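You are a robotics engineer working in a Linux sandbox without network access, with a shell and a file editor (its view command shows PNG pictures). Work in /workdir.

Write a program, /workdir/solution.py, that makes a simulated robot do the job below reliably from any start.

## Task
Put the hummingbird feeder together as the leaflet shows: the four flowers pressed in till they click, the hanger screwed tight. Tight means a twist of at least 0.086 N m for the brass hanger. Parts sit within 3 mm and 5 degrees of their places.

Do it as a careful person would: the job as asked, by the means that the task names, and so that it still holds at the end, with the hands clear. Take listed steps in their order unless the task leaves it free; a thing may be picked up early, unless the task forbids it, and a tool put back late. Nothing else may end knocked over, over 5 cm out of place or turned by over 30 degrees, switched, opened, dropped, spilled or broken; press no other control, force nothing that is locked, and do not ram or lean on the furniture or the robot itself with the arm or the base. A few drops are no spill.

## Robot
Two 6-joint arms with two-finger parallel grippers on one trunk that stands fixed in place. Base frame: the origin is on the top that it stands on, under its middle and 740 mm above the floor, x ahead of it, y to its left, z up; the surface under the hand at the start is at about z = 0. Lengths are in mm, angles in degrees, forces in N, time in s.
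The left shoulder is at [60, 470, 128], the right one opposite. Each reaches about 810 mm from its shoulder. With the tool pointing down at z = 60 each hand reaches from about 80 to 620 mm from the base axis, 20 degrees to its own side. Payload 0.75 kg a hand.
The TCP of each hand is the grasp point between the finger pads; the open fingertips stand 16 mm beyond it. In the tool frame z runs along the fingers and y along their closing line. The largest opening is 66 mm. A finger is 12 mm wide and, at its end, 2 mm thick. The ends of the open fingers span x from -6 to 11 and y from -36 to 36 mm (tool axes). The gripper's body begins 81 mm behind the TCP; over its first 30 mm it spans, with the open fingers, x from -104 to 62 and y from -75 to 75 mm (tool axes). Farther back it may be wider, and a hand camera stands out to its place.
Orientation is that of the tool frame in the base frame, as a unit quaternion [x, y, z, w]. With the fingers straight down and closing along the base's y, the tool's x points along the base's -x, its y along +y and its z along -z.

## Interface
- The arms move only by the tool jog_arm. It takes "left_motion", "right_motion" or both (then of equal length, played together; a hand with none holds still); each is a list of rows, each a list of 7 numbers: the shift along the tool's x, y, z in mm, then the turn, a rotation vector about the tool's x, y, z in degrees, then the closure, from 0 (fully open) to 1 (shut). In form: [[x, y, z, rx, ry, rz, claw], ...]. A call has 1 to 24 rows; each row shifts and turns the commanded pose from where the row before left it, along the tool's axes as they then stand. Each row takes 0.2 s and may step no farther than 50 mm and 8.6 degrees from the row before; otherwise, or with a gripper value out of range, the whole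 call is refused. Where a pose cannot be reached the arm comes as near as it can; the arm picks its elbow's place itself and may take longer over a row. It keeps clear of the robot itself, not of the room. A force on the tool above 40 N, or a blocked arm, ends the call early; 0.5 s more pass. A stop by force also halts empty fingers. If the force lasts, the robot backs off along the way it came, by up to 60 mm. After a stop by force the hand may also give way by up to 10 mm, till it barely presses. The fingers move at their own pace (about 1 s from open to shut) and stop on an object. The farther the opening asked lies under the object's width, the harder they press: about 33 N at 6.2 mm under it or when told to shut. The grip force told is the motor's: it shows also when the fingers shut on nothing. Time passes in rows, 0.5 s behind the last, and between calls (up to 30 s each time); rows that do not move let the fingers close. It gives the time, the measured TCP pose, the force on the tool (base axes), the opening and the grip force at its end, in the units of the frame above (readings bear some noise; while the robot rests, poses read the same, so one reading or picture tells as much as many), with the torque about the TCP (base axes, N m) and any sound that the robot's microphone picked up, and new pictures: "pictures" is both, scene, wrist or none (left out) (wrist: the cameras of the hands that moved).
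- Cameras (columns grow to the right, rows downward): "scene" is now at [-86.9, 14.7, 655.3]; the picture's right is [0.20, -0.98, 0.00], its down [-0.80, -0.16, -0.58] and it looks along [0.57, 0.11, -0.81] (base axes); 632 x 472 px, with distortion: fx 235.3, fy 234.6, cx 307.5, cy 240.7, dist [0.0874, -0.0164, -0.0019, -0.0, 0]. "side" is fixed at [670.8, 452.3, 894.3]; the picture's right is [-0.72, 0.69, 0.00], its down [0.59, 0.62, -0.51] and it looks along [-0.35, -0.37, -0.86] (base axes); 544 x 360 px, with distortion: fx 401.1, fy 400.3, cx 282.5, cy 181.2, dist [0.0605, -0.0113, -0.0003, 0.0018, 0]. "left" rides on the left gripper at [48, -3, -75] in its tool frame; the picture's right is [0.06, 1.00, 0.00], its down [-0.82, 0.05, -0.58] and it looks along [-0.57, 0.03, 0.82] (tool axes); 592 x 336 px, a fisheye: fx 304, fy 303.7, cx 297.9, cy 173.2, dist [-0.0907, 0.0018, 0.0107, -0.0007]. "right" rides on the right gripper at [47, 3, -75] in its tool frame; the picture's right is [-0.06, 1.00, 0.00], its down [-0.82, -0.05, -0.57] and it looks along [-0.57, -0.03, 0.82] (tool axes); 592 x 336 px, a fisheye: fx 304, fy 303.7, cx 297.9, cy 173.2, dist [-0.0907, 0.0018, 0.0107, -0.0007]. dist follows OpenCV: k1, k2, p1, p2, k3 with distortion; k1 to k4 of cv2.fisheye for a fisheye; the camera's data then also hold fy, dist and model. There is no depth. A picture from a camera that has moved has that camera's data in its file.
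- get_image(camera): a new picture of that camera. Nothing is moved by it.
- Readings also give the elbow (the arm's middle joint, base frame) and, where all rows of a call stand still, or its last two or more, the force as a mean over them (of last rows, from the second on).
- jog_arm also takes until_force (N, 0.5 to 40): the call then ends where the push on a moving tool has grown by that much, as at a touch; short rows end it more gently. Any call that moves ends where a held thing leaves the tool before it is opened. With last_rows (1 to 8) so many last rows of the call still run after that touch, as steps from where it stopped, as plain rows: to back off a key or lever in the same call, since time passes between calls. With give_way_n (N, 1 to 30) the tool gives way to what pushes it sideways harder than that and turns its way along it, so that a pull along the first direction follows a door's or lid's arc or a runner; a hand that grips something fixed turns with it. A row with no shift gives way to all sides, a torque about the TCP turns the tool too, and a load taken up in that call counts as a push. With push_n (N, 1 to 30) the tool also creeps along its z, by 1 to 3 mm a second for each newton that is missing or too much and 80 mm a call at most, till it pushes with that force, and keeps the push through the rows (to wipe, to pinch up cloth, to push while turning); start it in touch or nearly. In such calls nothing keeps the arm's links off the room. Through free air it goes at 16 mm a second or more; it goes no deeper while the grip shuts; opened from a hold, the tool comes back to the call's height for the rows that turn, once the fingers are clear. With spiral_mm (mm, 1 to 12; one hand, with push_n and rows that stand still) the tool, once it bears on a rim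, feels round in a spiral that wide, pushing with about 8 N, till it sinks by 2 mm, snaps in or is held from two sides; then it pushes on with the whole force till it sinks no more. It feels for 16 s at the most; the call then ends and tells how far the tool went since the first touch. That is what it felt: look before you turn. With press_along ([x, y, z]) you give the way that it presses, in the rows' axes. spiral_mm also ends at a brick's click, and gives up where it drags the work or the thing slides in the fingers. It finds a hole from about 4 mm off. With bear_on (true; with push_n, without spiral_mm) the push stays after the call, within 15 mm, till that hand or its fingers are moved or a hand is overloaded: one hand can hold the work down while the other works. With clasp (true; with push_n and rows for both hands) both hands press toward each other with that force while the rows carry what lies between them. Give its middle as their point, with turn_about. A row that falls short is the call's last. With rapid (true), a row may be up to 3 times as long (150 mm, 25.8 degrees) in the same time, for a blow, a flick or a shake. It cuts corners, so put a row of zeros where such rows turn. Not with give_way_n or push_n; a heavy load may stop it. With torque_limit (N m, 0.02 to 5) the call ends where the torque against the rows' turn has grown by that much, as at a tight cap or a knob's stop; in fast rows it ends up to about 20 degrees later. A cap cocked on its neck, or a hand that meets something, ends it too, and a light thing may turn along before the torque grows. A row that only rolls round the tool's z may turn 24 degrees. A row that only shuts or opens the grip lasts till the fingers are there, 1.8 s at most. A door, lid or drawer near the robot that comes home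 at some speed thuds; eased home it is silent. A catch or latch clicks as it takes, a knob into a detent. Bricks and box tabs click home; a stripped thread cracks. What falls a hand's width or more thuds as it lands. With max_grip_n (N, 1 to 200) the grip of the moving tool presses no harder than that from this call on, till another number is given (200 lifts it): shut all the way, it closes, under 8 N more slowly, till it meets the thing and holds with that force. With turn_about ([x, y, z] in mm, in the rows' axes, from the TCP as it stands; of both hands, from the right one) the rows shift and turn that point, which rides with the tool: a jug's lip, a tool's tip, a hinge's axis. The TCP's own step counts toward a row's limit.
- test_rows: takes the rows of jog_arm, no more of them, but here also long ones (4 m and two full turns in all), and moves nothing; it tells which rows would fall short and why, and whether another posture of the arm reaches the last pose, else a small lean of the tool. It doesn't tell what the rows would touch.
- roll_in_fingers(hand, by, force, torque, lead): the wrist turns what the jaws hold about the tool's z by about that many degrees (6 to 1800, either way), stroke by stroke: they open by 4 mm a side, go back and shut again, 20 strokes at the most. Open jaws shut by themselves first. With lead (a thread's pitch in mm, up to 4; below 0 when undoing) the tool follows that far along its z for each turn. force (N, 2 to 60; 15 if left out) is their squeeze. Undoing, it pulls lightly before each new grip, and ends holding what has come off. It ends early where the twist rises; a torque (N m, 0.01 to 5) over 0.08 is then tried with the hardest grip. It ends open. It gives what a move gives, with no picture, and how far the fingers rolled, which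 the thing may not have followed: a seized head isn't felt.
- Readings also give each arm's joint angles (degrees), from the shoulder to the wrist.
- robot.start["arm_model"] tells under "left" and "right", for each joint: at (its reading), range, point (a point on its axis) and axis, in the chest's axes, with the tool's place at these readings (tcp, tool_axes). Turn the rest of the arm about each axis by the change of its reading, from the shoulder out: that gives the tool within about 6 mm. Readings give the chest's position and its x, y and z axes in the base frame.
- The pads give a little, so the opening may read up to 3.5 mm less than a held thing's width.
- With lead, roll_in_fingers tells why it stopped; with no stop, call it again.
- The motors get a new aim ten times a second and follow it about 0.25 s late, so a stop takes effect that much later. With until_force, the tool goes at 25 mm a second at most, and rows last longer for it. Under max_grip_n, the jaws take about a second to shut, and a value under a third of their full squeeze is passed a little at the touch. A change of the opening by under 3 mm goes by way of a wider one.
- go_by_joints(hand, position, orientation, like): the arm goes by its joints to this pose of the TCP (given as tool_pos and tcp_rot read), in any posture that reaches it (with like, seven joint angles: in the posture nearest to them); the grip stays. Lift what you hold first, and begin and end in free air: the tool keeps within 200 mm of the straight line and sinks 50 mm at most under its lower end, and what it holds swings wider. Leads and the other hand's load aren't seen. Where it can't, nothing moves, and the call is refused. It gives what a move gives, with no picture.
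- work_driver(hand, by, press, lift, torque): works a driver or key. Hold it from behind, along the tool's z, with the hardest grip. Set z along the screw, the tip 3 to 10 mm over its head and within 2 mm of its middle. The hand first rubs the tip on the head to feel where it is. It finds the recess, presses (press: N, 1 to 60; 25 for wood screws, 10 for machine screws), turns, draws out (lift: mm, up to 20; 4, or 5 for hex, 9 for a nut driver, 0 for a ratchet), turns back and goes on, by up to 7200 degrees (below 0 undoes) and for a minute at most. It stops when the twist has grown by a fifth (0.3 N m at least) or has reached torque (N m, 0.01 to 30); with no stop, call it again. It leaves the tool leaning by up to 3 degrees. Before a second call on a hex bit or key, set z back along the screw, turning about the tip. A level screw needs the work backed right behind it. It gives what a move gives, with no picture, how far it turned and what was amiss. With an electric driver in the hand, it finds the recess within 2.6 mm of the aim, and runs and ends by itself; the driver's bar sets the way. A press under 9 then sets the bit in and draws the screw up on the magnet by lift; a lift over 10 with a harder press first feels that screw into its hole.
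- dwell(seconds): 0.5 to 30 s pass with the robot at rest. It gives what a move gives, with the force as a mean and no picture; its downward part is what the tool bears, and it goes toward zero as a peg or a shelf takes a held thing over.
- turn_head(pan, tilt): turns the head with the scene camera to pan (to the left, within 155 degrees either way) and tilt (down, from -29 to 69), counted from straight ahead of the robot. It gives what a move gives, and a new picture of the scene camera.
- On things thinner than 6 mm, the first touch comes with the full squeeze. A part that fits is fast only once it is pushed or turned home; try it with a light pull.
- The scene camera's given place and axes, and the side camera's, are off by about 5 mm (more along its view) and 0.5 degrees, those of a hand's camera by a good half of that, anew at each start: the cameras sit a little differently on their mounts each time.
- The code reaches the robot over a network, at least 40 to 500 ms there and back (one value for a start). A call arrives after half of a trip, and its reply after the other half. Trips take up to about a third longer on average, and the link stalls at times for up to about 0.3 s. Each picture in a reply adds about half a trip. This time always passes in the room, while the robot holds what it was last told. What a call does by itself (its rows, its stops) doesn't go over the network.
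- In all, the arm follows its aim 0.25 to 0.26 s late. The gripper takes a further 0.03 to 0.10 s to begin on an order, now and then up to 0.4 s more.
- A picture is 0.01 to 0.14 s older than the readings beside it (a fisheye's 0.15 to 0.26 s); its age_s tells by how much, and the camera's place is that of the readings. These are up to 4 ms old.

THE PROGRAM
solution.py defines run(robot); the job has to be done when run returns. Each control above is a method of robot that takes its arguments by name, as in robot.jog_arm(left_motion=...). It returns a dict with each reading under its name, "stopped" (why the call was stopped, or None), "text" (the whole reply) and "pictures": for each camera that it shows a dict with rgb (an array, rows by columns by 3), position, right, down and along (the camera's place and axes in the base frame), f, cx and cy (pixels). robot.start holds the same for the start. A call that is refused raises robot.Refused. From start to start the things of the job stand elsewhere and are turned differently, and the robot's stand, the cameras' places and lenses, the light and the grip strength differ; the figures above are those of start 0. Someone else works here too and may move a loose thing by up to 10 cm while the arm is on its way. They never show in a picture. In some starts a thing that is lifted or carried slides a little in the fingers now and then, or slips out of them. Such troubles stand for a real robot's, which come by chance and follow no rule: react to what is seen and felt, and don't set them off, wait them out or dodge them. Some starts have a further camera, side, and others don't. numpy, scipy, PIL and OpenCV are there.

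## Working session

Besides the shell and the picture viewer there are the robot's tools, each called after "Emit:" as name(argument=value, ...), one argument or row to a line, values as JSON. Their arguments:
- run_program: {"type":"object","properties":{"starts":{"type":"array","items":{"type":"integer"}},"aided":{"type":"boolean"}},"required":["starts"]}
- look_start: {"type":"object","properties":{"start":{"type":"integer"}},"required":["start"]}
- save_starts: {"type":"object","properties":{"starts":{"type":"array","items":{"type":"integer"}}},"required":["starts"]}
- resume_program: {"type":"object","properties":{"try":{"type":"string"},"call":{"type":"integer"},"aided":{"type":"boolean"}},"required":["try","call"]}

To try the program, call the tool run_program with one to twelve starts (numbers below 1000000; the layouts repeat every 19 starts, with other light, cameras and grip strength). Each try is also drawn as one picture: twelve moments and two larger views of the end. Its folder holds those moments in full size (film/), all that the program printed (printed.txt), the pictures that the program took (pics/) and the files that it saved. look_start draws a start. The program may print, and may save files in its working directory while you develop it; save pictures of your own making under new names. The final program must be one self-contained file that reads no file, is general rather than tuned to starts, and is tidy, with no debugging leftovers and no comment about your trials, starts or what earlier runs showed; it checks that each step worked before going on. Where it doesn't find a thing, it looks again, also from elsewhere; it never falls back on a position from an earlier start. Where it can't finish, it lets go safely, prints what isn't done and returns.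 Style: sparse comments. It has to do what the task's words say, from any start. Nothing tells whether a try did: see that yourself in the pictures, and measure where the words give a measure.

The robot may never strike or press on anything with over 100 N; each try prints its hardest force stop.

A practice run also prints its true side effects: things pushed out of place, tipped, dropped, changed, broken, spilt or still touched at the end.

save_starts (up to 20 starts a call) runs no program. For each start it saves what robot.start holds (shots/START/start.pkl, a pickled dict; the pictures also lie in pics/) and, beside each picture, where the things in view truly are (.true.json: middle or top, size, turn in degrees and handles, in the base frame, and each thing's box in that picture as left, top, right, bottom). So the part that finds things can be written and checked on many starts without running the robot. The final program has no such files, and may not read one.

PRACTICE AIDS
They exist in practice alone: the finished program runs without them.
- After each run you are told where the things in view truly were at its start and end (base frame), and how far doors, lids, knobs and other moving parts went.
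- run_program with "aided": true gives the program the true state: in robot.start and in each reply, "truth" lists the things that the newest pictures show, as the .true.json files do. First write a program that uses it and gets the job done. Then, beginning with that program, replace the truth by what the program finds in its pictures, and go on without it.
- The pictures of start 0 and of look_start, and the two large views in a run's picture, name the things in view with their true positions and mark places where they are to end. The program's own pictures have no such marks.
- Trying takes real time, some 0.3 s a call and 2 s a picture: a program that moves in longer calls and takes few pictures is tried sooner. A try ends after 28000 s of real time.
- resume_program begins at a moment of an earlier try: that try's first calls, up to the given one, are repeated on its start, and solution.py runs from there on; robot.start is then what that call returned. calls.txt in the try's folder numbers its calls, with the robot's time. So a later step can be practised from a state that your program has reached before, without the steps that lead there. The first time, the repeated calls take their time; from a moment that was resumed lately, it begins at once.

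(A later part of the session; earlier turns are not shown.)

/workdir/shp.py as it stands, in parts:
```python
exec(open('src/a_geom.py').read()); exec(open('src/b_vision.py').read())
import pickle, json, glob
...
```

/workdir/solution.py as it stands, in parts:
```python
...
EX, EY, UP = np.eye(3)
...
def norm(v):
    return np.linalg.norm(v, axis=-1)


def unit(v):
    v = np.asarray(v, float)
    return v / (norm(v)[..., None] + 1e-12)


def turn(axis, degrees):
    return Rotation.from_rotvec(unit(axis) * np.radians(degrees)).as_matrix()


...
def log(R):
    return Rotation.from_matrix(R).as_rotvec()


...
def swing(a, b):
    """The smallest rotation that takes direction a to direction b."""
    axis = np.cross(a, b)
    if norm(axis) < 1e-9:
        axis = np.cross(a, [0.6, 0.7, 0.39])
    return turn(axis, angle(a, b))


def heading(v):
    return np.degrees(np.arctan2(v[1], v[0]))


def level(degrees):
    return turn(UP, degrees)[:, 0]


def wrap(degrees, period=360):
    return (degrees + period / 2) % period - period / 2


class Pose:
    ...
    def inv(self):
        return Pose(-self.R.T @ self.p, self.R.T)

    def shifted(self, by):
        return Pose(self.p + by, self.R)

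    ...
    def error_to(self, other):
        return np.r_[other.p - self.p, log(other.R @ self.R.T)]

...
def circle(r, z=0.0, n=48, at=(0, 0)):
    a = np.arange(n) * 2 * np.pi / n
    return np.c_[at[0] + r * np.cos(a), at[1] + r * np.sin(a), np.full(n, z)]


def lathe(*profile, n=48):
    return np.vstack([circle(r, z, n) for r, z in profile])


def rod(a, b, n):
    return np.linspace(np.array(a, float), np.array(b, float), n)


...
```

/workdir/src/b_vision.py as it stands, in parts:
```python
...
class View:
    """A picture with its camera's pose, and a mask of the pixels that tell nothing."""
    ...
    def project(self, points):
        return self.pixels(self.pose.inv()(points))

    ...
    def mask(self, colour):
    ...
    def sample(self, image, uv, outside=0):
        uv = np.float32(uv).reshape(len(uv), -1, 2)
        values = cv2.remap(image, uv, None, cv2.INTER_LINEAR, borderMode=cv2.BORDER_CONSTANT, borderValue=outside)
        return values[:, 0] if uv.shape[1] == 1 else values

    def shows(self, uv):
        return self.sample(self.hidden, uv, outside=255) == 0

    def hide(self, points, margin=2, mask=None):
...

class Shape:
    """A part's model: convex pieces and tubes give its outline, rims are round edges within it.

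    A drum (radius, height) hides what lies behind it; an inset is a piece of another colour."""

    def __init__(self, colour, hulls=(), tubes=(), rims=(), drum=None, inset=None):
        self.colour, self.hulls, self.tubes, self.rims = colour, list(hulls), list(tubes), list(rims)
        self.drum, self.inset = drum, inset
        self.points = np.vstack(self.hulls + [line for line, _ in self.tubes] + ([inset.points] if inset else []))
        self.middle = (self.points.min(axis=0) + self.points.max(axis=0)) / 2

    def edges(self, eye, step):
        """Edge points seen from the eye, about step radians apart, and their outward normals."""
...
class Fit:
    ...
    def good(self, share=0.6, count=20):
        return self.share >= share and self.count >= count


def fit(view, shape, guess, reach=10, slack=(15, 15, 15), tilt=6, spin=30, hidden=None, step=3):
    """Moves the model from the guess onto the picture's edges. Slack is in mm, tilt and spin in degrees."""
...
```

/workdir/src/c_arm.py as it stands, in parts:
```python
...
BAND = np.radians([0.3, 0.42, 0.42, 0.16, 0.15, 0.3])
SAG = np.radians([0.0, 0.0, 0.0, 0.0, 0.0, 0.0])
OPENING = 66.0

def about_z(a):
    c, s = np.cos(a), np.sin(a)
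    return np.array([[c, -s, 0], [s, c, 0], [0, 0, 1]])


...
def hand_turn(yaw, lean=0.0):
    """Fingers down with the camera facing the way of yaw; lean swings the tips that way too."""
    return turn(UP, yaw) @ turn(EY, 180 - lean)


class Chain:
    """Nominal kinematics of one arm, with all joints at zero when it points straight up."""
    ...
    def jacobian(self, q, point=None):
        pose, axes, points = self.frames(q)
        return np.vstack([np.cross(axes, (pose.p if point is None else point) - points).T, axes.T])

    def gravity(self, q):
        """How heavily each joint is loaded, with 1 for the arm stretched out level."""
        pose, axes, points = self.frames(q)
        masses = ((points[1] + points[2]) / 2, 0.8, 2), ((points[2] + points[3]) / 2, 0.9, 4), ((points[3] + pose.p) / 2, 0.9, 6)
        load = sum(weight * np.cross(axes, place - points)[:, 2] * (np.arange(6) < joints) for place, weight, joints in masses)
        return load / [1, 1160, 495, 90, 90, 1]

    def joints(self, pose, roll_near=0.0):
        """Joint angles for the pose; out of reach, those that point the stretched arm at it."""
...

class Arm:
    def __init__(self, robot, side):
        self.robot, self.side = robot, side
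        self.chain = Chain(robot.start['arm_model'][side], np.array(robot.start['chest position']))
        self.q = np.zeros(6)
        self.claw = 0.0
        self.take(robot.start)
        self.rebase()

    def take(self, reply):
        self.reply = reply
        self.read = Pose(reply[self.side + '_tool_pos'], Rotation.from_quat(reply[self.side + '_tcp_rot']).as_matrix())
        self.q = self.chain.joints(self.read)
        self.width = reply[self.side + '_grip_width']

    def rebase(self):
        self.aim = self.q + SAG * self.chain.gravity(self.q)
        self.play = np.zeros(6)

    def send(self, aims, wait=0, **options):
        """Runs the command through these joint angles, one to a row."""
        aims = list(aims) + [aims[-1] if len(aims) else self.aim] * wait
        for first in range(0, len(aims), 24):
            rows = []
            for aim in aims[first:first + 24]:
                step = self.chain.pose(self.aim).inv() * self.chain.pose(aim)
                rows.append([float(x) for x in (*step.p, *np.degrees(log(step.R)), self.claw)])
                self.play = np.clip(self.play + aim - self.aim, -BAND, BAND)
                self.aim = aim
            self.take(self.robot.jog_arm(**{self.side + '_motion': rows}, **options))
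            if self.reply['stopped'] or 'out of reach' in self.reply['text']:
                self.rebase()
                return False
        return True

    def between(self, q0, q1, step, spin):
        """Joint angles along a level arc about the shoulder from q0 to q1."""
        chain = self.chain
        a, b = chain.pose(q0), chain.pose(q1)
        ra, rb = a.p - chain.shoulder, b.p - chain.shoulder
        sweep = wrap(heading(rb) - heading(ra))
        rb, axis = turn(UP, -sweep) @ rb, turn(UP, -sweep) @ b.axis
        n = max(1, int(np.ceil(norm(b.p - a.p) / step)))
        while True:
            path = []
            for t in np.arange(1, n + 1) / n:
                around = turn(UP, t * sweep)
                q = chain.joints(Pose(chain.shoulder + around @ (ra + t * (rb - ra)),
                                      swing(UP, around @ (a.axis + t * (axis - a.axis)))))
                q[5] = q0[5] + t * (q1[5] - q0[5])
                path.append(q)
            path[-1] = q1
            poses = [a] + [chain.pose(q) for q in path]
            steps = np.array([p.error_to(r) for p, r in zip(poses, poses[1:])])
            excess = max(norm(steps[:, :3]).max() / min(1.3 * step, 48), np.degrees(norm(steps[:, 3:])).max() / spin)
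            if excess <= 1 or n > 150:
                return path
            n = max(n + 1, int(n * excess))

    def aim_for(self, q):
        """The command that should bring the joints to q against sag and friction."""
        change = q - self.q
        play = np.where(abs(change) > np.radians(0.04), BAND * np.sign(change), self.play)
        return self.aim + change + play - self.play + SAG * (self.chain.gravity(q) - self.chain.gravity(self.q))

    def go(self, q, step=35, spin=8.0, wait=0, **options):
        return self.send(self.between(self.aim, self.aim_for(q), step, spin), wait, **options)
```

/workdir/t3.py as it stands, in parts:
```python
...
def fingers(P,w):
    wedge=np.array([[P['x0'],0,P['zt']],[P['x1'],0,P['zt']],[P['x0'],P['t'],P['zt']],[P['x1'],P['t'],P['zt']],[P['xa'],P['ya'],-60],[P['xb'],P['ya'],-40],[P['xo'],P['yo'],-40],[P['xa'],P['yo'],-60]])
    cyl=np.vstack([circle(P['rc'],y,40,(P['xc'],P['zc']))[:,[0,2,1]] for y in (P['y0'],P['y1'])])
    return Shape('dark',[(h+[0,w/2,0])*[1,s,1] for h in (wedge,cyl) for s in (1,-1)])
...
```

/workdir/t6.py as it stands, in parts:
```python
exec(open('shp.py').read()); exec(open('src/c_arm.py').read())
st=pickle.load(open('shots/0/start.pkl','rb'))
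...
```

```bash
cd /workdir
python3 - <<'E'
s=open('src/c_arm.py').read()
a=s.index('class Arm:')
s=s[:a]+'''class Arm:
    """One arm. q is what its joints read, aim what they were told, bias how far they truly lie from q."""

    def __init__(self, robot, side):
        self.robot, self.side = robot, side
        self.chain = Chain(robot.start['arm_model'][side], np.array(robot.start['chest position']))
        self.bias = np.zeros(6)
        self.claw = 0.0
        self.take(robot.start)
        self.rebase()
        self.told_mount = self.mount = self.read.inv() * View(robot.start['pictures'][side]).pose

    def take(self, reply):
        self.reply = reply
        self.read = Pose(reply[self.side + '_tool_pos'], Rotation.from_quat(reply[self.side + '_tcp_rot']).as_matrix())
        self.q = self.chain.joints(self.read, np.radians(reply[self.side + '_joint angles'][6]))
        self.width = reply[self.side + '_grip_width']
        self.force = np.array(reply[self.side + '_wrist_force'])

    def rebase(self):
        self.aim = self.q + SAG * self.chain.gravity(self.q)
        self.play = np.zeros(6)

    @property
    def pose(self):
        return self.chain.pose(self.q + self.bias)

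    def solve(self, pose, roll_near=None):
        return self.chain.joints(pose, self.q[5] if roll_near is None else roll_near) - self.bias

    def send(self, aims, wait=0, **options):
        """Runs the command through these joint angles, one to a row."""
        aims = list(aims) + [aims[-1] if len(aims) else self.aim] * wait
        for first in range(0, len(aims), 24):
            rows = []
            for aim in aims[first:first + 24]:
                step = self.chain.pose(self.aim).inv() * self.chain.pose(aim)
                rows.append([float(x) for x in (*step.p, *np.degrees(log(step.R)), self.claw)])
                self.play = np.clip(self.play + aim - self.aim, -BAND, BAND)
                self.aim = aim
            self.take(self.robot.jog_arm(**{self.side + '_motion': rows}, **options))
            if self.reply['stopped'] or 'out of reach' in self.reply['text']:
                self.rebase()
                return False
        return True

    def between(self, q0, q1, step=35, spin=6.5):
        """Joint angles along a level arc about the shoulder from q0 to q1."""
        chain = self.chain
        a, b = chain.pose(q0), chain.pose(q1)
        ra, rb = a.p - chain.shoulder, b.p - chain.shoulder
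        sweep = wrap(heading(rb) - heading(ra))
        rb, axis = turn(UP, -sweep) @ rb, turn(UP, -sweep) @ b.axis
        n = max(1, int(np.ceil(norm(b.p - a.p) / step)))
        while True:
            path = []
            for t in np.arange(1, n + 1) / n:
                around = turn(UP, t * sweep)
                q = chain.joints(Pose(chain.shoulder + around @ (ra + t * (rb - ra)),
                                      swing(UP, around @ (a.axis + t * (axis - a.axis)))))
                q[5] = q0[5] + t * (q1[5] - q0[5])
                path.append(q)
            path[-1] = q1
            poses = [a] + [chain.pose(q) for q in path]
            steps = np.array([p.error_to(r) for p, r in zip(poses, poses[1:])])
            excess = max(norm(steps[:, :3]).max() / min(1.3 * step, 38), np.degrees(norm(steps[:, 3:])).max() / spin)
            if excess <= 1 or n > 150:
                return path
            n = max(n + 1, int(n * excess))

    def follow(self, path, wait=0, **options):
        """Leads the joints along the path, ahead of their friction and sag."""
        base = self.aim - self.q - self.play - SAG * self.chain.gravity(self.q)
        aims, play, last = [], self.play, self.q
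        for q in path:
            moved = abs(q - last) > np.radians(0.04)
            play, last = np.where(moved, BAND * np.sign(q - last), play), np.where(moved, q, last)
            aims.append(q + base + play + SAG * self.chain.gravity(q))
        return self.send(aims, wait, **options)

    def go(self, q, step=35, wait=0, **options):
        return self.follow(self.between(self.q, q, step), wait, **options)

    def move(self, pose, step=35, wait=0, **options):
        return self.go(self.solve(pose), step, wait, **options)

    def settle(self, pose, within=0.8, tries=3):
        for _ in range(tries):
            error = self.pose.error_to(pose)
            if norm(error[:3]) < within and np.degrees(norm(error[3:])) < 1:
                break
            self.move(pose, wait=1)

    def nudge(self, point, shift):
        """Shifts a point of the hand sideways by the two light wrist joints, which stick least."""
        J = self.chain.jacobian(self.q + self.bias, point)[:2, 3:5]
        q = self.q.copy()
        q[3:5] += np.linalg.solve(J.T @ J + 400 * np.eye(2), J.T @ shift[:2])
        return self.follow([q], wait=2)

    def open(self, width=OPENING, **options):
        self.claw = float(np.clip(1 - width / OPENING, 0, 1))
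        return self.send([], 1, **options)

    def look(self):
        picture = self.robot.get_image(camera=self.side)['pictures'][self.side]
        view = View(picture)
        self.q = view.q = self.chain.joints(view.pose * self.told_mount.inv(), self.q[5])
        view.pose = self.pose * self.mount
        view.hide_dark()
        for hull in finger_hulls(self.width):
            view.hide(self.pose(hull))
        return view

    def find_fingers(self):
        """Sets the camera's place on the hand by where it sees the open fingers."""
        view = View(self.robot.get_image(camera=self.side)['pictures'][self.side], self.told_mount)
        view.hidden[:] = 255
        view.hidden[:215, 90:-90] = view.hidden[:300, 200:-200] = 0
        found = fit(view, Shape('dark', finger_hulls(self.width)), Pose(), reach=24, slack=3, tilt=0.3, spin=0.3)
        if found.good(0.75):
            self.mount = found.pose.inv() * self.told_mount
        return found


class Survey:
    """Learns both arms' joint biases from their views of big parts that stand on the table."""

    def __init__(self, arms):
        self.arms, self.places, self.sights = list(arms), [], []

    def new_place(self, pose):
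        self.places.append(np.array([*pose.p[:2], np.radians(heading(pose.R[:, 0]))]))
        return len(self.places) - 1

    def pose(self, place, z=0.0):
        x, y, yaw = self.places[place]
        return Pose([x, y, z], about_z(yaw))

    def add(self, arm, view, found, place, z=0.0):
        floor = np.diag(np.square([0.6, 0.6, 0.6, 0.004, 0.004, 0.006]))
        weight = np.linalg.inv(np.linalg.inv(found.info + np.diag([1e-4] * 3 + [1] * 3)) + floor)
        self.sights.append((arm, view.q, arm.mount * view.pose.inv() * found.pose, weight, place, z))
        for _ in range(3):
            self.refine()
        view.pose = arm.chain.pose(view.q + arm.bias) * arm.mount

    def refine(self):
        n = 12 + 3 * len(self.places)
        H, g = np.eye(n) * 1e-6, np.zeros(n)
        H[:12, :12] += np.diag(np.tile(BIAS_SPREAD, 2) ** -2.0)
        g[:12] = -H[:12, :12] @ np.concatenate([arm.bias for arm in self.arms])
        for arm, q, in_hand, weight, place, z in self.sights:
            seen = arm.chain.pose(q + arm.bias) * in_hand
            error = seen.error_to(self.pose(place, z))
            J = np.zeros((6, n))
            first = 6 * self.arms.index(arm)
            J[:, first:first + 6] = arm.chain.jacobian(q + arm.bias, seen.p)
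            J[[0, 1, 5], 12 + 3 * place + np.arange(3)] = -1
            weight = weight / np.sqrt(1 + error @ weight @ error / 20)
            H += J.T @ weight @ J
            g += J.T @ weight @ error
        step = np.linalg.solve(H, g)
        for k, arm in enumerate(self.arms):
            arm.bias = arm.bias + step[6 * k:6 * k + 6]
        self.places = [place + move for place, move in zip(self.places, step[12:].reshape(-1, 3))]
'''
s=s.replace("OPENING = 66.0","BIAS_SPREAD = np.radians([1.2, 0.8, 0.8, 3.0, 2.0, 2.5])\nOPENING = 66.0")
s=s.replace("SAG = np.radians([0.0, 0.0, 0.0, 0.0, 0.0, 0.0])","SAG = np.radians([0.0, 1.0, 0.5, 0.0, 0.3, 0.0])")
open('src/d_arm.py','w').write(s)
s=open('src/b_vision.py').read()
s=s.replace('''

class Shape:''','''
    def hide_dark(self):
        """Hides the large dark grey patches that the robot's own parts make."""
        top, low = self.rgb.max(axis=2), self.rgb.min(axis=2)
        dark = np.uint8((top < 0.4 * self.light) & (top - low < 0.06 * self.light + 0.1 * top))
        _, labels, stats, _ = cv2.connectedComponentsWithStats(cv2.morphologyEx(dark, cv2.MORPH_OPEN, np.ones((3, 3))))
        large = stats[:, cv2.CC_STAT_AREA] > 1500
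        large[0] = False
        self.hidden |= cv2.dilate(np.uint8(large[labels]) * 255, np.ones((5, 5)))

    def distances(self, colour):
        """Each pixel's distance from the nearest border of that colour."""
        if (colour, 'distance') not in self.cache:
            border = cv2.morphologyEx(self.mask(colour), cv2.MORPH_GRADIENT, np.ones((2, 2))) > self.hidden
            self.cache[colour, 'distance'] = cv2.distanceTransform(np.uint8(~border), cv2.DIST_L2, 3)
        return self.cache[colour, 'distance']


class Shape:''',1)
s+='''

def search(view, shape, guesses, radius, keep=3, **options):
    """The best fit among the guesses, each tried at level shifts up to that radius."""
    ranked = []
    for guess in guesses:
        eye = guess.inv()(view.pose.p)
        scale = norm(eye - shape.middle) / view.f[0]
        points = guess(shape.edges(eye, 4 / view.f[0])[0])
        points = points[::len(points) // 70 + 1]
        pitch = max(4 * scale, radius / 14)
        ticks = np.arange(-int(radius / pitch), int(radius / pitch) + 1) * pitch
        shifts = np.array([(x, y, 0) for x in ticks for y in ticks if np.hypot(x, y) <= radius])
        uv = view.project(points + shifts[:, None])
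        cost = np.minimum(view.sample(view.distances(shape.colour), uv) / (2 * pitch / scale), 1)
        cost = np.where(view.shows(uv), cost, 0.7).mean(axis=1) + 0.05 * norm(shifts) / (radius + 1)
        ranked.append((cost.min(), guess.shifted(shifts[np.argmin(cost)]), pitch / scale))
    ranked.sort(key=lambda entry: entry[0])
    fits = [fit(view, shape, guess, reach=max(6, 2.5 * pitch), **options) for _, guess, pitch in ranked[:keep]]
    return max(fits, key=lambda found: found.share * found.count)
'''
open('src/b_vision.py','w').write(s)
open('src/c_parts.py','w').write('''

# ---------------------------------------------------------------- parts

RING_RADIUS, ROD_TOP, PORT_RADIUS, PLATE_TOP, BOSS_TOP = 92.0, 77.0, 48.0, 11.4, 27.5
PORTS = PORT_RADIUS * np.array([EX, EY, -EX, -EY]) + PLATE_TOP * UP
PETAL = Pose([8.0, 0, 21], turn(EY, -17.4))(lathe((1, -0.7), (1, 0.7), n=32) * [6.2, 6.8, 1])
PERCH = (circle(RING_RADIUS, 12.3, 200), 2.45)

BASIN = Shape('red', tubes=[PERCH] + [(rod([75, 0, 12.3], [88, 0, 12.3], 8) @ turn(UP, 60 * k).T, 3.05) for k in range(6)],
              drum=(74, 31), inset=Shape('yellow', [lathe((2.65, 28), (2.65, 76.7), n=16)]))
COVER = Shape('red', [lathe((74, 0), (75, 9.2), (73, PLATE_TOP), n=120), lathe((16.7, PLATE_TOP), (16.7, BOSS_TOP))],
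              rims=[(0, 0, BOSS_TOP, 3.6, -1, 0)] + [(*port, 5.45, -1, 0.15) for port in PORTS])
FLOWER = Shape('yellow', [lathe((3, 0), (4.55, 3), (4.55, 8.3), n=24), lathe((9.6, 8.3), (9.7, 19), n=32)]
               + [PETAL @ turn(UP, 72 * k).T for k in range(5)], rims=[(0, 0, 19, 2.7, -1, 0)])
CUP = Shape('green', [lathe((20.6, 0), (24, 22))], rims=[(0, 0, 22, 20.95, -1, 0), (0, 0, 22, 7.55, 1, 0), (0, 0, 22, 3.65, -1, 0)])
HANGER = Shape('yellow', [lathe((9, 0), (9, 20.3), (2.1, 25.7), n=32)],
               [(circle(14.75, 0, 61)[:, [0, 2, 1]] + 65.1 * UP, 2.25), (rod([0, 0, 25.7], [0, 0, 50], 16), 2.05)])

# One finger in the tool frame, with y counted from its pad.
FINGER = np.array([[-1.2, 0, 16], [8.7, 0, 16], [-1.2, 1.83, 16], [8.7, 1.83, 16],
                   [-28.85, 7.7, -60], [17, 7.7, -40], [19.75, 26.65, -40], [-28.85, 26.65, -60]])
KNUCKLE = lathe((10.6, 4), (10.6, 29), n=24)[:, [0, 2, 1]] + [14, 0, -46]
TIP = np.array([3.75, 0, 16])


def finger_hulls(width):
    return [(hull + width / 2 * EY) * [1, side, 1] for hull in (FINGER, KNUCKLE) for side in (1, -1)]
''')
E
rm src/c_arm.py
cat > exp/logger.py <<'E'


import pickle, time, traceback


class Logged:
    def __init__(s, robot):
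        s.robot, s.start, s.Refused, s.log, s.pics, s.tag, s.arms, s.last, s.notes = robot, robot.start, robot.Refused, [], [], '', {}, robot.start, []
        s.truth = {}
        s.out = open('notes.txt', 'w')

    def __getattr__(s, name):
        def call(**k):
            r = getattr(s.robot, name)(**k)
            if 'clock' in r:
                s.last = {a: b for a, b in r.items() if a != 'pictures'}
                s.log.append(dict(call=name, args=k, tag=s.tag, r=s.last, aim={h: a.aim.copy() for h, a in s.arms.items()}, play={h: a.play.copy() for h, a in s.arms.items()}))
                extra = [l for l in r['text'].split('\n') if not l.startswith(('left_', 'right_', 'clock', 'chest', 'head pan', 'left joints allow', 'right joints allow'))]
                if extra: s.say('  >>', ' | '.join(extra))
            for h, p in (r.get('pictures') or {}).items():
                pic = {a: b for a, b in p.items() if a != 'rgb'}
                pic['jpg'] = cv2.imencode('.jpg', p['rgb'][..., ::-1], [cv2.IMWRITE_JPEG_QUALITY, 97, cv2.IMWRITE_JPEG_SAMPLING_FACTOR, 0x111111])[1]
                s.pics.append(dict(h=h, tag=s.tag, pic=pic, truth=r.get('truth'), r=s.last, n=len(s.log), bias={h: a.bias.copy() for h, a in s.arms.items()}, mount={h: a.mount.__dict__ for h, a in s.arms.items()}, fits=[]))
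            if r.get('truth'): s.seen = r['truth']
            return r
        return call

    def say(s, *a):
        with np.printoptions(precision=2, suppress=True, linewidth=200):
            print('[%d %.0fs p%d]' % (len(s.log), s.last['clock'], len(s.pics) - 1), *[round(float(x), 2) if isinstance(x, float) else x for x in a], file=s.out, flush=True)

    def true(s, name):
        return [(t['centre'], t['yaw'], t['tilt']) for t in s.seen if name in t['name']]

    def save(s):
        pickle.dump(dict(log=s.log, pics=s.pics, start={a: b for a, b in s.start.items() if a != 'pictures'}), open('log.pkl', 'wb'))
E
cat > build.sh <<'E'
#!/bin/bash
# usage: build.sh [extra files]
cat src/[a-z]_*.py "$@" > solution.py; python3 -m py_compile solution.py && wc -l solution.py
E
chmod +x build.sh
cat > exp/e5.py <<'E'


def ev(a, b):
    return a.error_to(b) * [1, 1, 1, 57.3, 57.3, 57.3]


def run(robot):
    robot = Logged(robot)
    try:
        job(robot)
    except Exception:
        robot.say(traceback.format_exc())
    robot.save()


def job(robot):
    say = robot.say
    A = robot.arms = {h: Arm(robot, h) for h in ('left', 'right')}
    L, R = A['left'], A['right']
    S = Survey(A.values())
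    T = {}
    for t in robot.start['truth']:
        T.setdefault(t['name'].split()[-1], []).append(Pose([*t['centre'][:2], t['foot_top_z'][0]], turn(UP, t['yaw'])))
    def az(a, p): return heading(p - a.chain.shoulder)
    def home(a): return Pose([260, 330 if a is L else -330, 230], hand_turn(az(a, np.array([260, 330 if a is L else -330, 0]))))
    def view_pose(a, c, dy=0, lean=0, dist=200, side=0):
        Rr = turn(level(az(a, c)), side) @ hand_turn(az(a, c) + dy, lean)
        return Pose(c - Rr @ (unit([-0.42, 0, 0.89]) * dist + np.array([48, 0, -75.])), Rr)
    def to(a, pose, **k): return a.go(a.solve(pose, 0), **k)
    def grasp_pose(point, Rr): return Pose(point - Rr @ TIP, Rr)
    for a in (L, R):
        h = home(a)
        a.take(robot.go_by_joints(hand=a.side, position=h.p.tolist(), orientation=Rotation.from_matrix(h.R).as_quat().tolist()))
        a.aim = a.chain.joints(h); a.play = np.clip(a.aim - a.q - SAG * a.chain.gravity(a.q), -BAND, BAND)
        F = a.find_fingers(); say(a.side, 'fingers', F.share, F.pose.p)
    def calibrate(a, pose, place=None):
        for dy, lean, side in ((0, 10, 0), (50, 0, 15), (-50, 20, -15), (0, 35, 0)):
            to(a, view_pose(a, pose([0, 0, 30]), dy, lean, 230, side), wait=3)
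            v = a.look()
            F = search(v, BASIN, [pose], 40, tilt=8, spin=10)
            say('calib', a.side, F.share, F.count, ev(pose, F.pose))
            if F.good():
                place = S.new_place(F.pose) if place is None else place
                S.add(a, v, F, place); pose = S.pose(place)
        say('bias', np.degrees(L.bias), np.degrees(R.bias), pose.p, robot.true('basin'))
        return pose, place
    basin, _ = calibrate(L, T['basin'][0])
    # carry the basin
    Rr = hand_turn(az(L, basin.p))
    to(L, grasp_pose(basin([0, 0, 95]), Rr), wait=2); L.open(30)
    v = L.look(); F = search(v, BASIN, [basin], 20); say('pre', F.share, F.count, ev(basin, F.pose)); basin = F.pose
    g = grasp_pose(basin([0, 0, 55]), Rr)
    L.move(g, 12, wait=1); say('err', ev(L.pose, g)); L.settle(g); say('err', ev(L.pose, g))
    L.open(0); say('width', L.width, L.reply['left_gripper_force'], L.force)
    v = L.look(); F = fit(v, BASIN, basin); held = L.pose.inv() * F.pose; say('held', F.share, F.count, ev(basin, F.pose))
    L.move(L.pose.shifted(35 * UP), 12, wait=2); say(L.force)
    v = L.look(); F = fit(v, BASIN, L.pose * held); say('lifted', F.share, F.count, ev(L.pose * held, F.pose), robot.true('basin')); held = L.pose.inv() * F.pose
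    others = [p.p for n in ('flower', 'cup', 'hanger') for p in T[n]]
    def room(p):
        b = np.maximum(abs(T['board'][0].inv()(p)[:2]) - [105, 65], 0)
        return min([norm(p[:2] - o[:2]) - 35 for o in others] + [norm(b) - 5, norm(p[:2] - T['cover'][0].p[:2]) - 85]) - 95
    spots = [np.array([x, y, 0.]) for x in range(120, 420, 10) for y in range(-150, 200, 10)]
    spot = min(spots, key=lambda p: max(max(norm((p - a.chain.shoulder)[:2]) for a in (L, R)), 500) + 1000 * (room(p) < 0) - .1 * min(room(p), 30))
    say('spot', spot, room(spot))
    goal = Pose(spot, turn(UP, az(L, spot) - az(L, basin.p)) @ turn(UP, heading(basin.R[:, 0])))
    L.move(goal.shifted(35 * UP) * held.inv(), 25, wait=1)
    L.move(goal.shifted(6 * UP) * held.inv(), 12, wait=1)
    for k in range(4):
        L.send([L.aim + L.solve(L.pose.shifted(-3 * UP)) - L.q], 1); say('down', (L.pose * held).p, L.force)
    L.open(30); L.move(L.pose.shifted(70 * UP), 20)
    basin, place = calibrate(L, goal)
    to(L, home(L))
    basin, place = calibrate(R, basin, place)
    to(R, view_pose(R, basin([0, 0, 60]), 0, 35, 260), wait=1)
    # cover
    cover = T['cover'][0]
    to(L, view_pose(L, cover([0, 0, 14]), 0, 0, 200), wait=2); L.open(56)
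    v = L.look(); F = search(v, COVER, [cover], 110); say('cover', F.share, F.count, ev(cover, F.pose)); cover = F.pose
    Rr = hand_turn(az(L, cover.p))
    to(L, grasp_pose(cover([0, 0, 50]), Rr), wait=2)
    v = L.look(); F = search(v, COVER, [cover], 110); say('cover', F.share, F.count, ev(cover, F.pose)); cover = F.pose
    to(L, grasp_pose(cover([0, 0, 45]), Rr), wait=1)
    g = grasp_pose(cover([0, 0, 14]), Rr)
    L.move(g, 10, wait=1); say('err', ev(L.pose, g)); L.settle(g); say('err', ev(L.pose, g))
    L.open(0); say('width', L.width, L.reply['left_gripper_force'], L.force)
    v = L.look(); F = fit(v, COVER, cover); held = L.pose.inv() * F.pose; say('held', F.share, F.count, ev(cover, F.pose))
    L.move(L.pose.shifted(95 * UP), 20, wait=2); say(L.force)
    v = L.look(); F = fit(v, COVER, L.pose * held); say('lifted', F.share, F.count, ev(L.pose * held, F.pose), robot.true('cover')); held = L.pose.inv() * F.pose
    yaw = heading(F.pose.R[:, 0]) + az(L, basin.p) - az(L, cover.p)
    goal = Pose(basin.p, turn(UP, yaw))
    L.move(goal.shifted(95 * UP) * held.inv(), 25, wait=2)
    def observe(shape):
        v = R.look(); C = search(v, shape, [L.pose * held], 10)
        v.hide(C.pose(shape.points)); B = search(v, BASIN, [basin], 10)
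        rel = B.pose.inv() * C.pose
        say('obs', C.share, C.count, B.share, B.count, 'rel', basin.R @ rel.p, 'tilt', np.degrees(basin.R @ rel.axis)[:2], 'kin', (L.pose * held).p - basin.p, 'F', L.force, robot.true('cover'), robot.true('basin'))
        return basin * rel
    for z in (84, 76):
        seen = observe(COVER); goal = Pose(basin([0, 0, z]), turn(UP, yaw))
        L.move(goal * seen.inv() * L.pose, 6, wait=2)
    for k in range(9):
        seen = observe(COVER)
        d = basin.p - seen.p; d[2] = 0
        if norm(d) > .7 and seen.p[2] > 48:
            L.nudge(seen.p, d); seen = observe(COVER)
        L.move(L.pose.shifted(-7 * UP), 3, wait=1)
    observe(COVER)
    L.open(56); L.move(L.pose.shifted(70 * UP), 20); observe(COVER)
    for dy, lean in ((0, 0), (40, 20), (-30, 35)):
        to(L, view_pose(L, basin([0, 0, 30]), dy, lean, 230), wait=2); L.look()
    to(L, home(L)); R.look()
E
./build.sh exp/logger.py exp/e5.py
```

```text
765 solution.py
```

Emit:
run_program(
  starts=[1,2,5,13],
  aided=true,
)

```text
start 1: the program ran to its end; ended at 140 s after 105 calls; force stops 0; side effects: hf cover is still touched; picture: runs/007_start1/film.png
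truly, at the start (base frame, mm): feeder basin middle [351.0, 80.0, 39.0], turned -38.0 degrees; feeder cover middle [306.0, 442.0, 14.0], turned -125.0 degrees; ant guard cup middle [132.0, 141.0, 11.0], turned 136.0 degrees; brass hanger middle [245.0, -99.0, 42.0], turned -54.0 degrees; feeder flower middle [479.0, -273.0, 12.0], turned 165.0 degrees; feeder flower middle [534.0, -28.0, 12.0], turned -167.0 degrees; feeder flower middle [241.0, -183.0, 12.0], turned -17.0 degrees; feeder flower middle [499.0, -217.0, 12.0], turned 159.0 degrees; drying board middle [370.0, -180.0, 14.0], turned -90.0 degrees; feeder leaflet middle [641.0, 309.0, 133.0], turned -86.0 degrees
truly, at the end (base frame, mm): feeder basin middle [114.0, -7.0, 40.0], turned -75.0 degrees; feeder cover middle [114.0, -7.0, 52.0], turned 162.0 degrees; ant guard cup middle [132.0, 141.0, 11.0], turned 136.0 degrees; brass hanger middle [245.0, -99.0, 42.0], turned -54.0 degrees; feeder flower middle [479.0, -273.0, 12.0], turned 165.0 degrees; feeder flower middle [534.0, -28.0, 12.0], turned -167.0 degrees; feeder flower middle [241.0, -183.0, 12.0], turned -17.0 degrees; feeder flower middle [499.0, -217.0, 12.0], turned 159.0 degrees; drying board middle [370.0, -180.0, 14.0], turned -90.0 degrees; feeder leaflet middle [641.0, 309.0, 133.0], turned -86.0 degrees

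start 2: the program ran to its end; ended at 169 s after 109 calls; force stops 0; side effects: none; picture: runs/007_start2/film.png
truly, at the start (base frame, mm): feeder basin middle [402.0, 85.0, 39.0], turned -21.0 degrees; feeder cover middle [413.0, 483.0, 14.0], turned 17.0 degrees; ant guard cup middle [376.0, 285.0, 11.0], turned -107.0 degrees; brass hanger middle [400.0, -278.0, 58.0], turned 50.0 degrees; feeder flower middle [248.0, -258.0, 12.0], turned -168.0 degrees; feeder flower middle [496.0, -118.0, 12.0], turned 142.0 degrees; feeder flower middle [253.0, -342.0, 12.0], turned 149.0 degrees; feeder flower middle [211.0, -93.0, 12.0], turned 151.0 degrees; drying board middle [370.0, -180.0, 14.0], turned -90.0 degrees; feeder leaflet middle [675.0, 286.0, 133.0], turned -93.0 degrees
truly, at the end (base frame, mm): feeder basin middle [161.0, 54.0, 39.0], turned -43.0 degrees; feeder cover middle [413.0, 486.0, 14.0], turned 17.0 degrees; ant guard cup middle [376.0, 285.0, 11.0], turned -107.0 degrees; brass hanger middle [400.0, -278.0, 58.0], turned 50.0 degrees; feeder flower middle [248.0, -258.0, 12.0], turned -168.0 degrees; feeder flower middle [496.0, -118.0, 12.0], turned 142.0 degrees; feeder flower middle [253.0, -342.0, 12.0], turned 149.0 degrees; feeder flower middle [211.0, -93.0, 12.0], turned 151.0 degrees; drying board middle [370.0, -180.0, 14.0], turned -90.0 degrees

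start 5: the program ran to its end; ended at 136 s after 114 calls; force stops 1, the hardest at 40 N; side effects: none; picture: runs/007_start5/film.png
truly, at the start (base frame, mm): feeder basin middle [372.0, 87.0, 39.0], turned 138.0 degrees; feeder cover middle [456.0, 388.0, 14.0], turned -61.0 degrees; ant guard cup middle [256.0, 344.0, 11.0], turned 160.0 degrees; brass hanger middle [382.0, -141.0, 58.0], turned 88.0 degrees; feeder flower middle [460.0, -356.0, 12.0], turned -163.0 degrees; feeder flower middle [238.0, -177.0, 12.0], turned 126.0 degrees; feeder flower middle [503.0, -161.0, 12.0], turned 90.0 degrees; feeder flower middle [499.0, -267.0, 12.0], turned -137.0 degrees; drying board middle [352.0, -197.0, 14.0], turned -95.0 degrees; feeder leaflet middle [692.0, 228.0, 133.0], turned -94.0 degrees
truly, at the end (base frame, mm): feeder basin middle [93.0, -31.0, 39.0], turned 99.0 degrees; feeder cover middle [121.0, -15.0, 66.0], turned -137.0 degrees; ant guard cup middle [256.0, 344.0, 11.0], turned 160.0 degrees; brass hanger middle [382.0, -141.0, 58.0], turned 88.0 degrees; feeder flower middle [460.0, -356.0, 12.0], turned -163.0 degrees; feeder flower middle [238.0, -177.0, 12.0], turned 126.0 degrees; feeder flower middle [503.0, -161.0, 12.0], turned 90.0 degrees; feeder flower middle [499.0, -267.0, 12.0], turned -137.0 degrees; drying board middle [352.0, -197.0, 14.0], turned -95.0 degrees

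start 13: the program ran to its end; ended at 168 s after 104 calls; force stops 0; side effects: hf cover is still touched; picture: runs/007_start13/film.png
truly, at the start (base frame, mm): feeder basin middle [313.0, 139.0, 39.0], turned 23.0 degrees; feeder cover middle [491.0, 415.0, 14.0], turned -10.0 degrees; ant guard cup middle [211.0, 311.0, 11.0], turned 120.0 degrees; brass hanger middle [408.0, -320.0, 42.0], turned 164.0 degrees; feeder flower middle [251.0, -240.0, 12.0], turned -22.0 degrees; feeder flower middle [516.0, -50.0, 12.0], turned -75.0 degrees; feeder flower middle [301.0, -316.0, 11.0], turned 151.0 degrees; feeder flower middle [537.0, 72.0, 12.0], turned -102.0 degrees; drying board middle [370.0, -180.0, 14.0], turned -90.0 degrees; feeder leaflet middle [712.0, 185.0, 133.0], turned -90.0 degrees
truly, at the end (base frame, mm): feeder basin middle [110.0, -24.0, 40.0], turned -16.0 degrees; feeder cover middle [110.0, -24.0, 52.0], turned -90.0 degrees; ant guard cup middle [211.0, 311.0, 11.0], turned 120.0 degrees; brass hanger middle [408.0, -320.0, 42.0], turned 164.0 degrees; feeder flower middle [251.0, -240.0, 12.0], turned -22.0 degrees; feeder flower middle [516.0, -50.0, 12.0], turned -75.0 degrees; feeder flower middle [301.0, -316.0, 11.0], turned 151.0 degrees; feeder flower middle [537.0, 72.0, 12.0], turned -102.0 degrees; drying board middle [370.0, -180.0, 14.0], turned -90.0 degrees
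```

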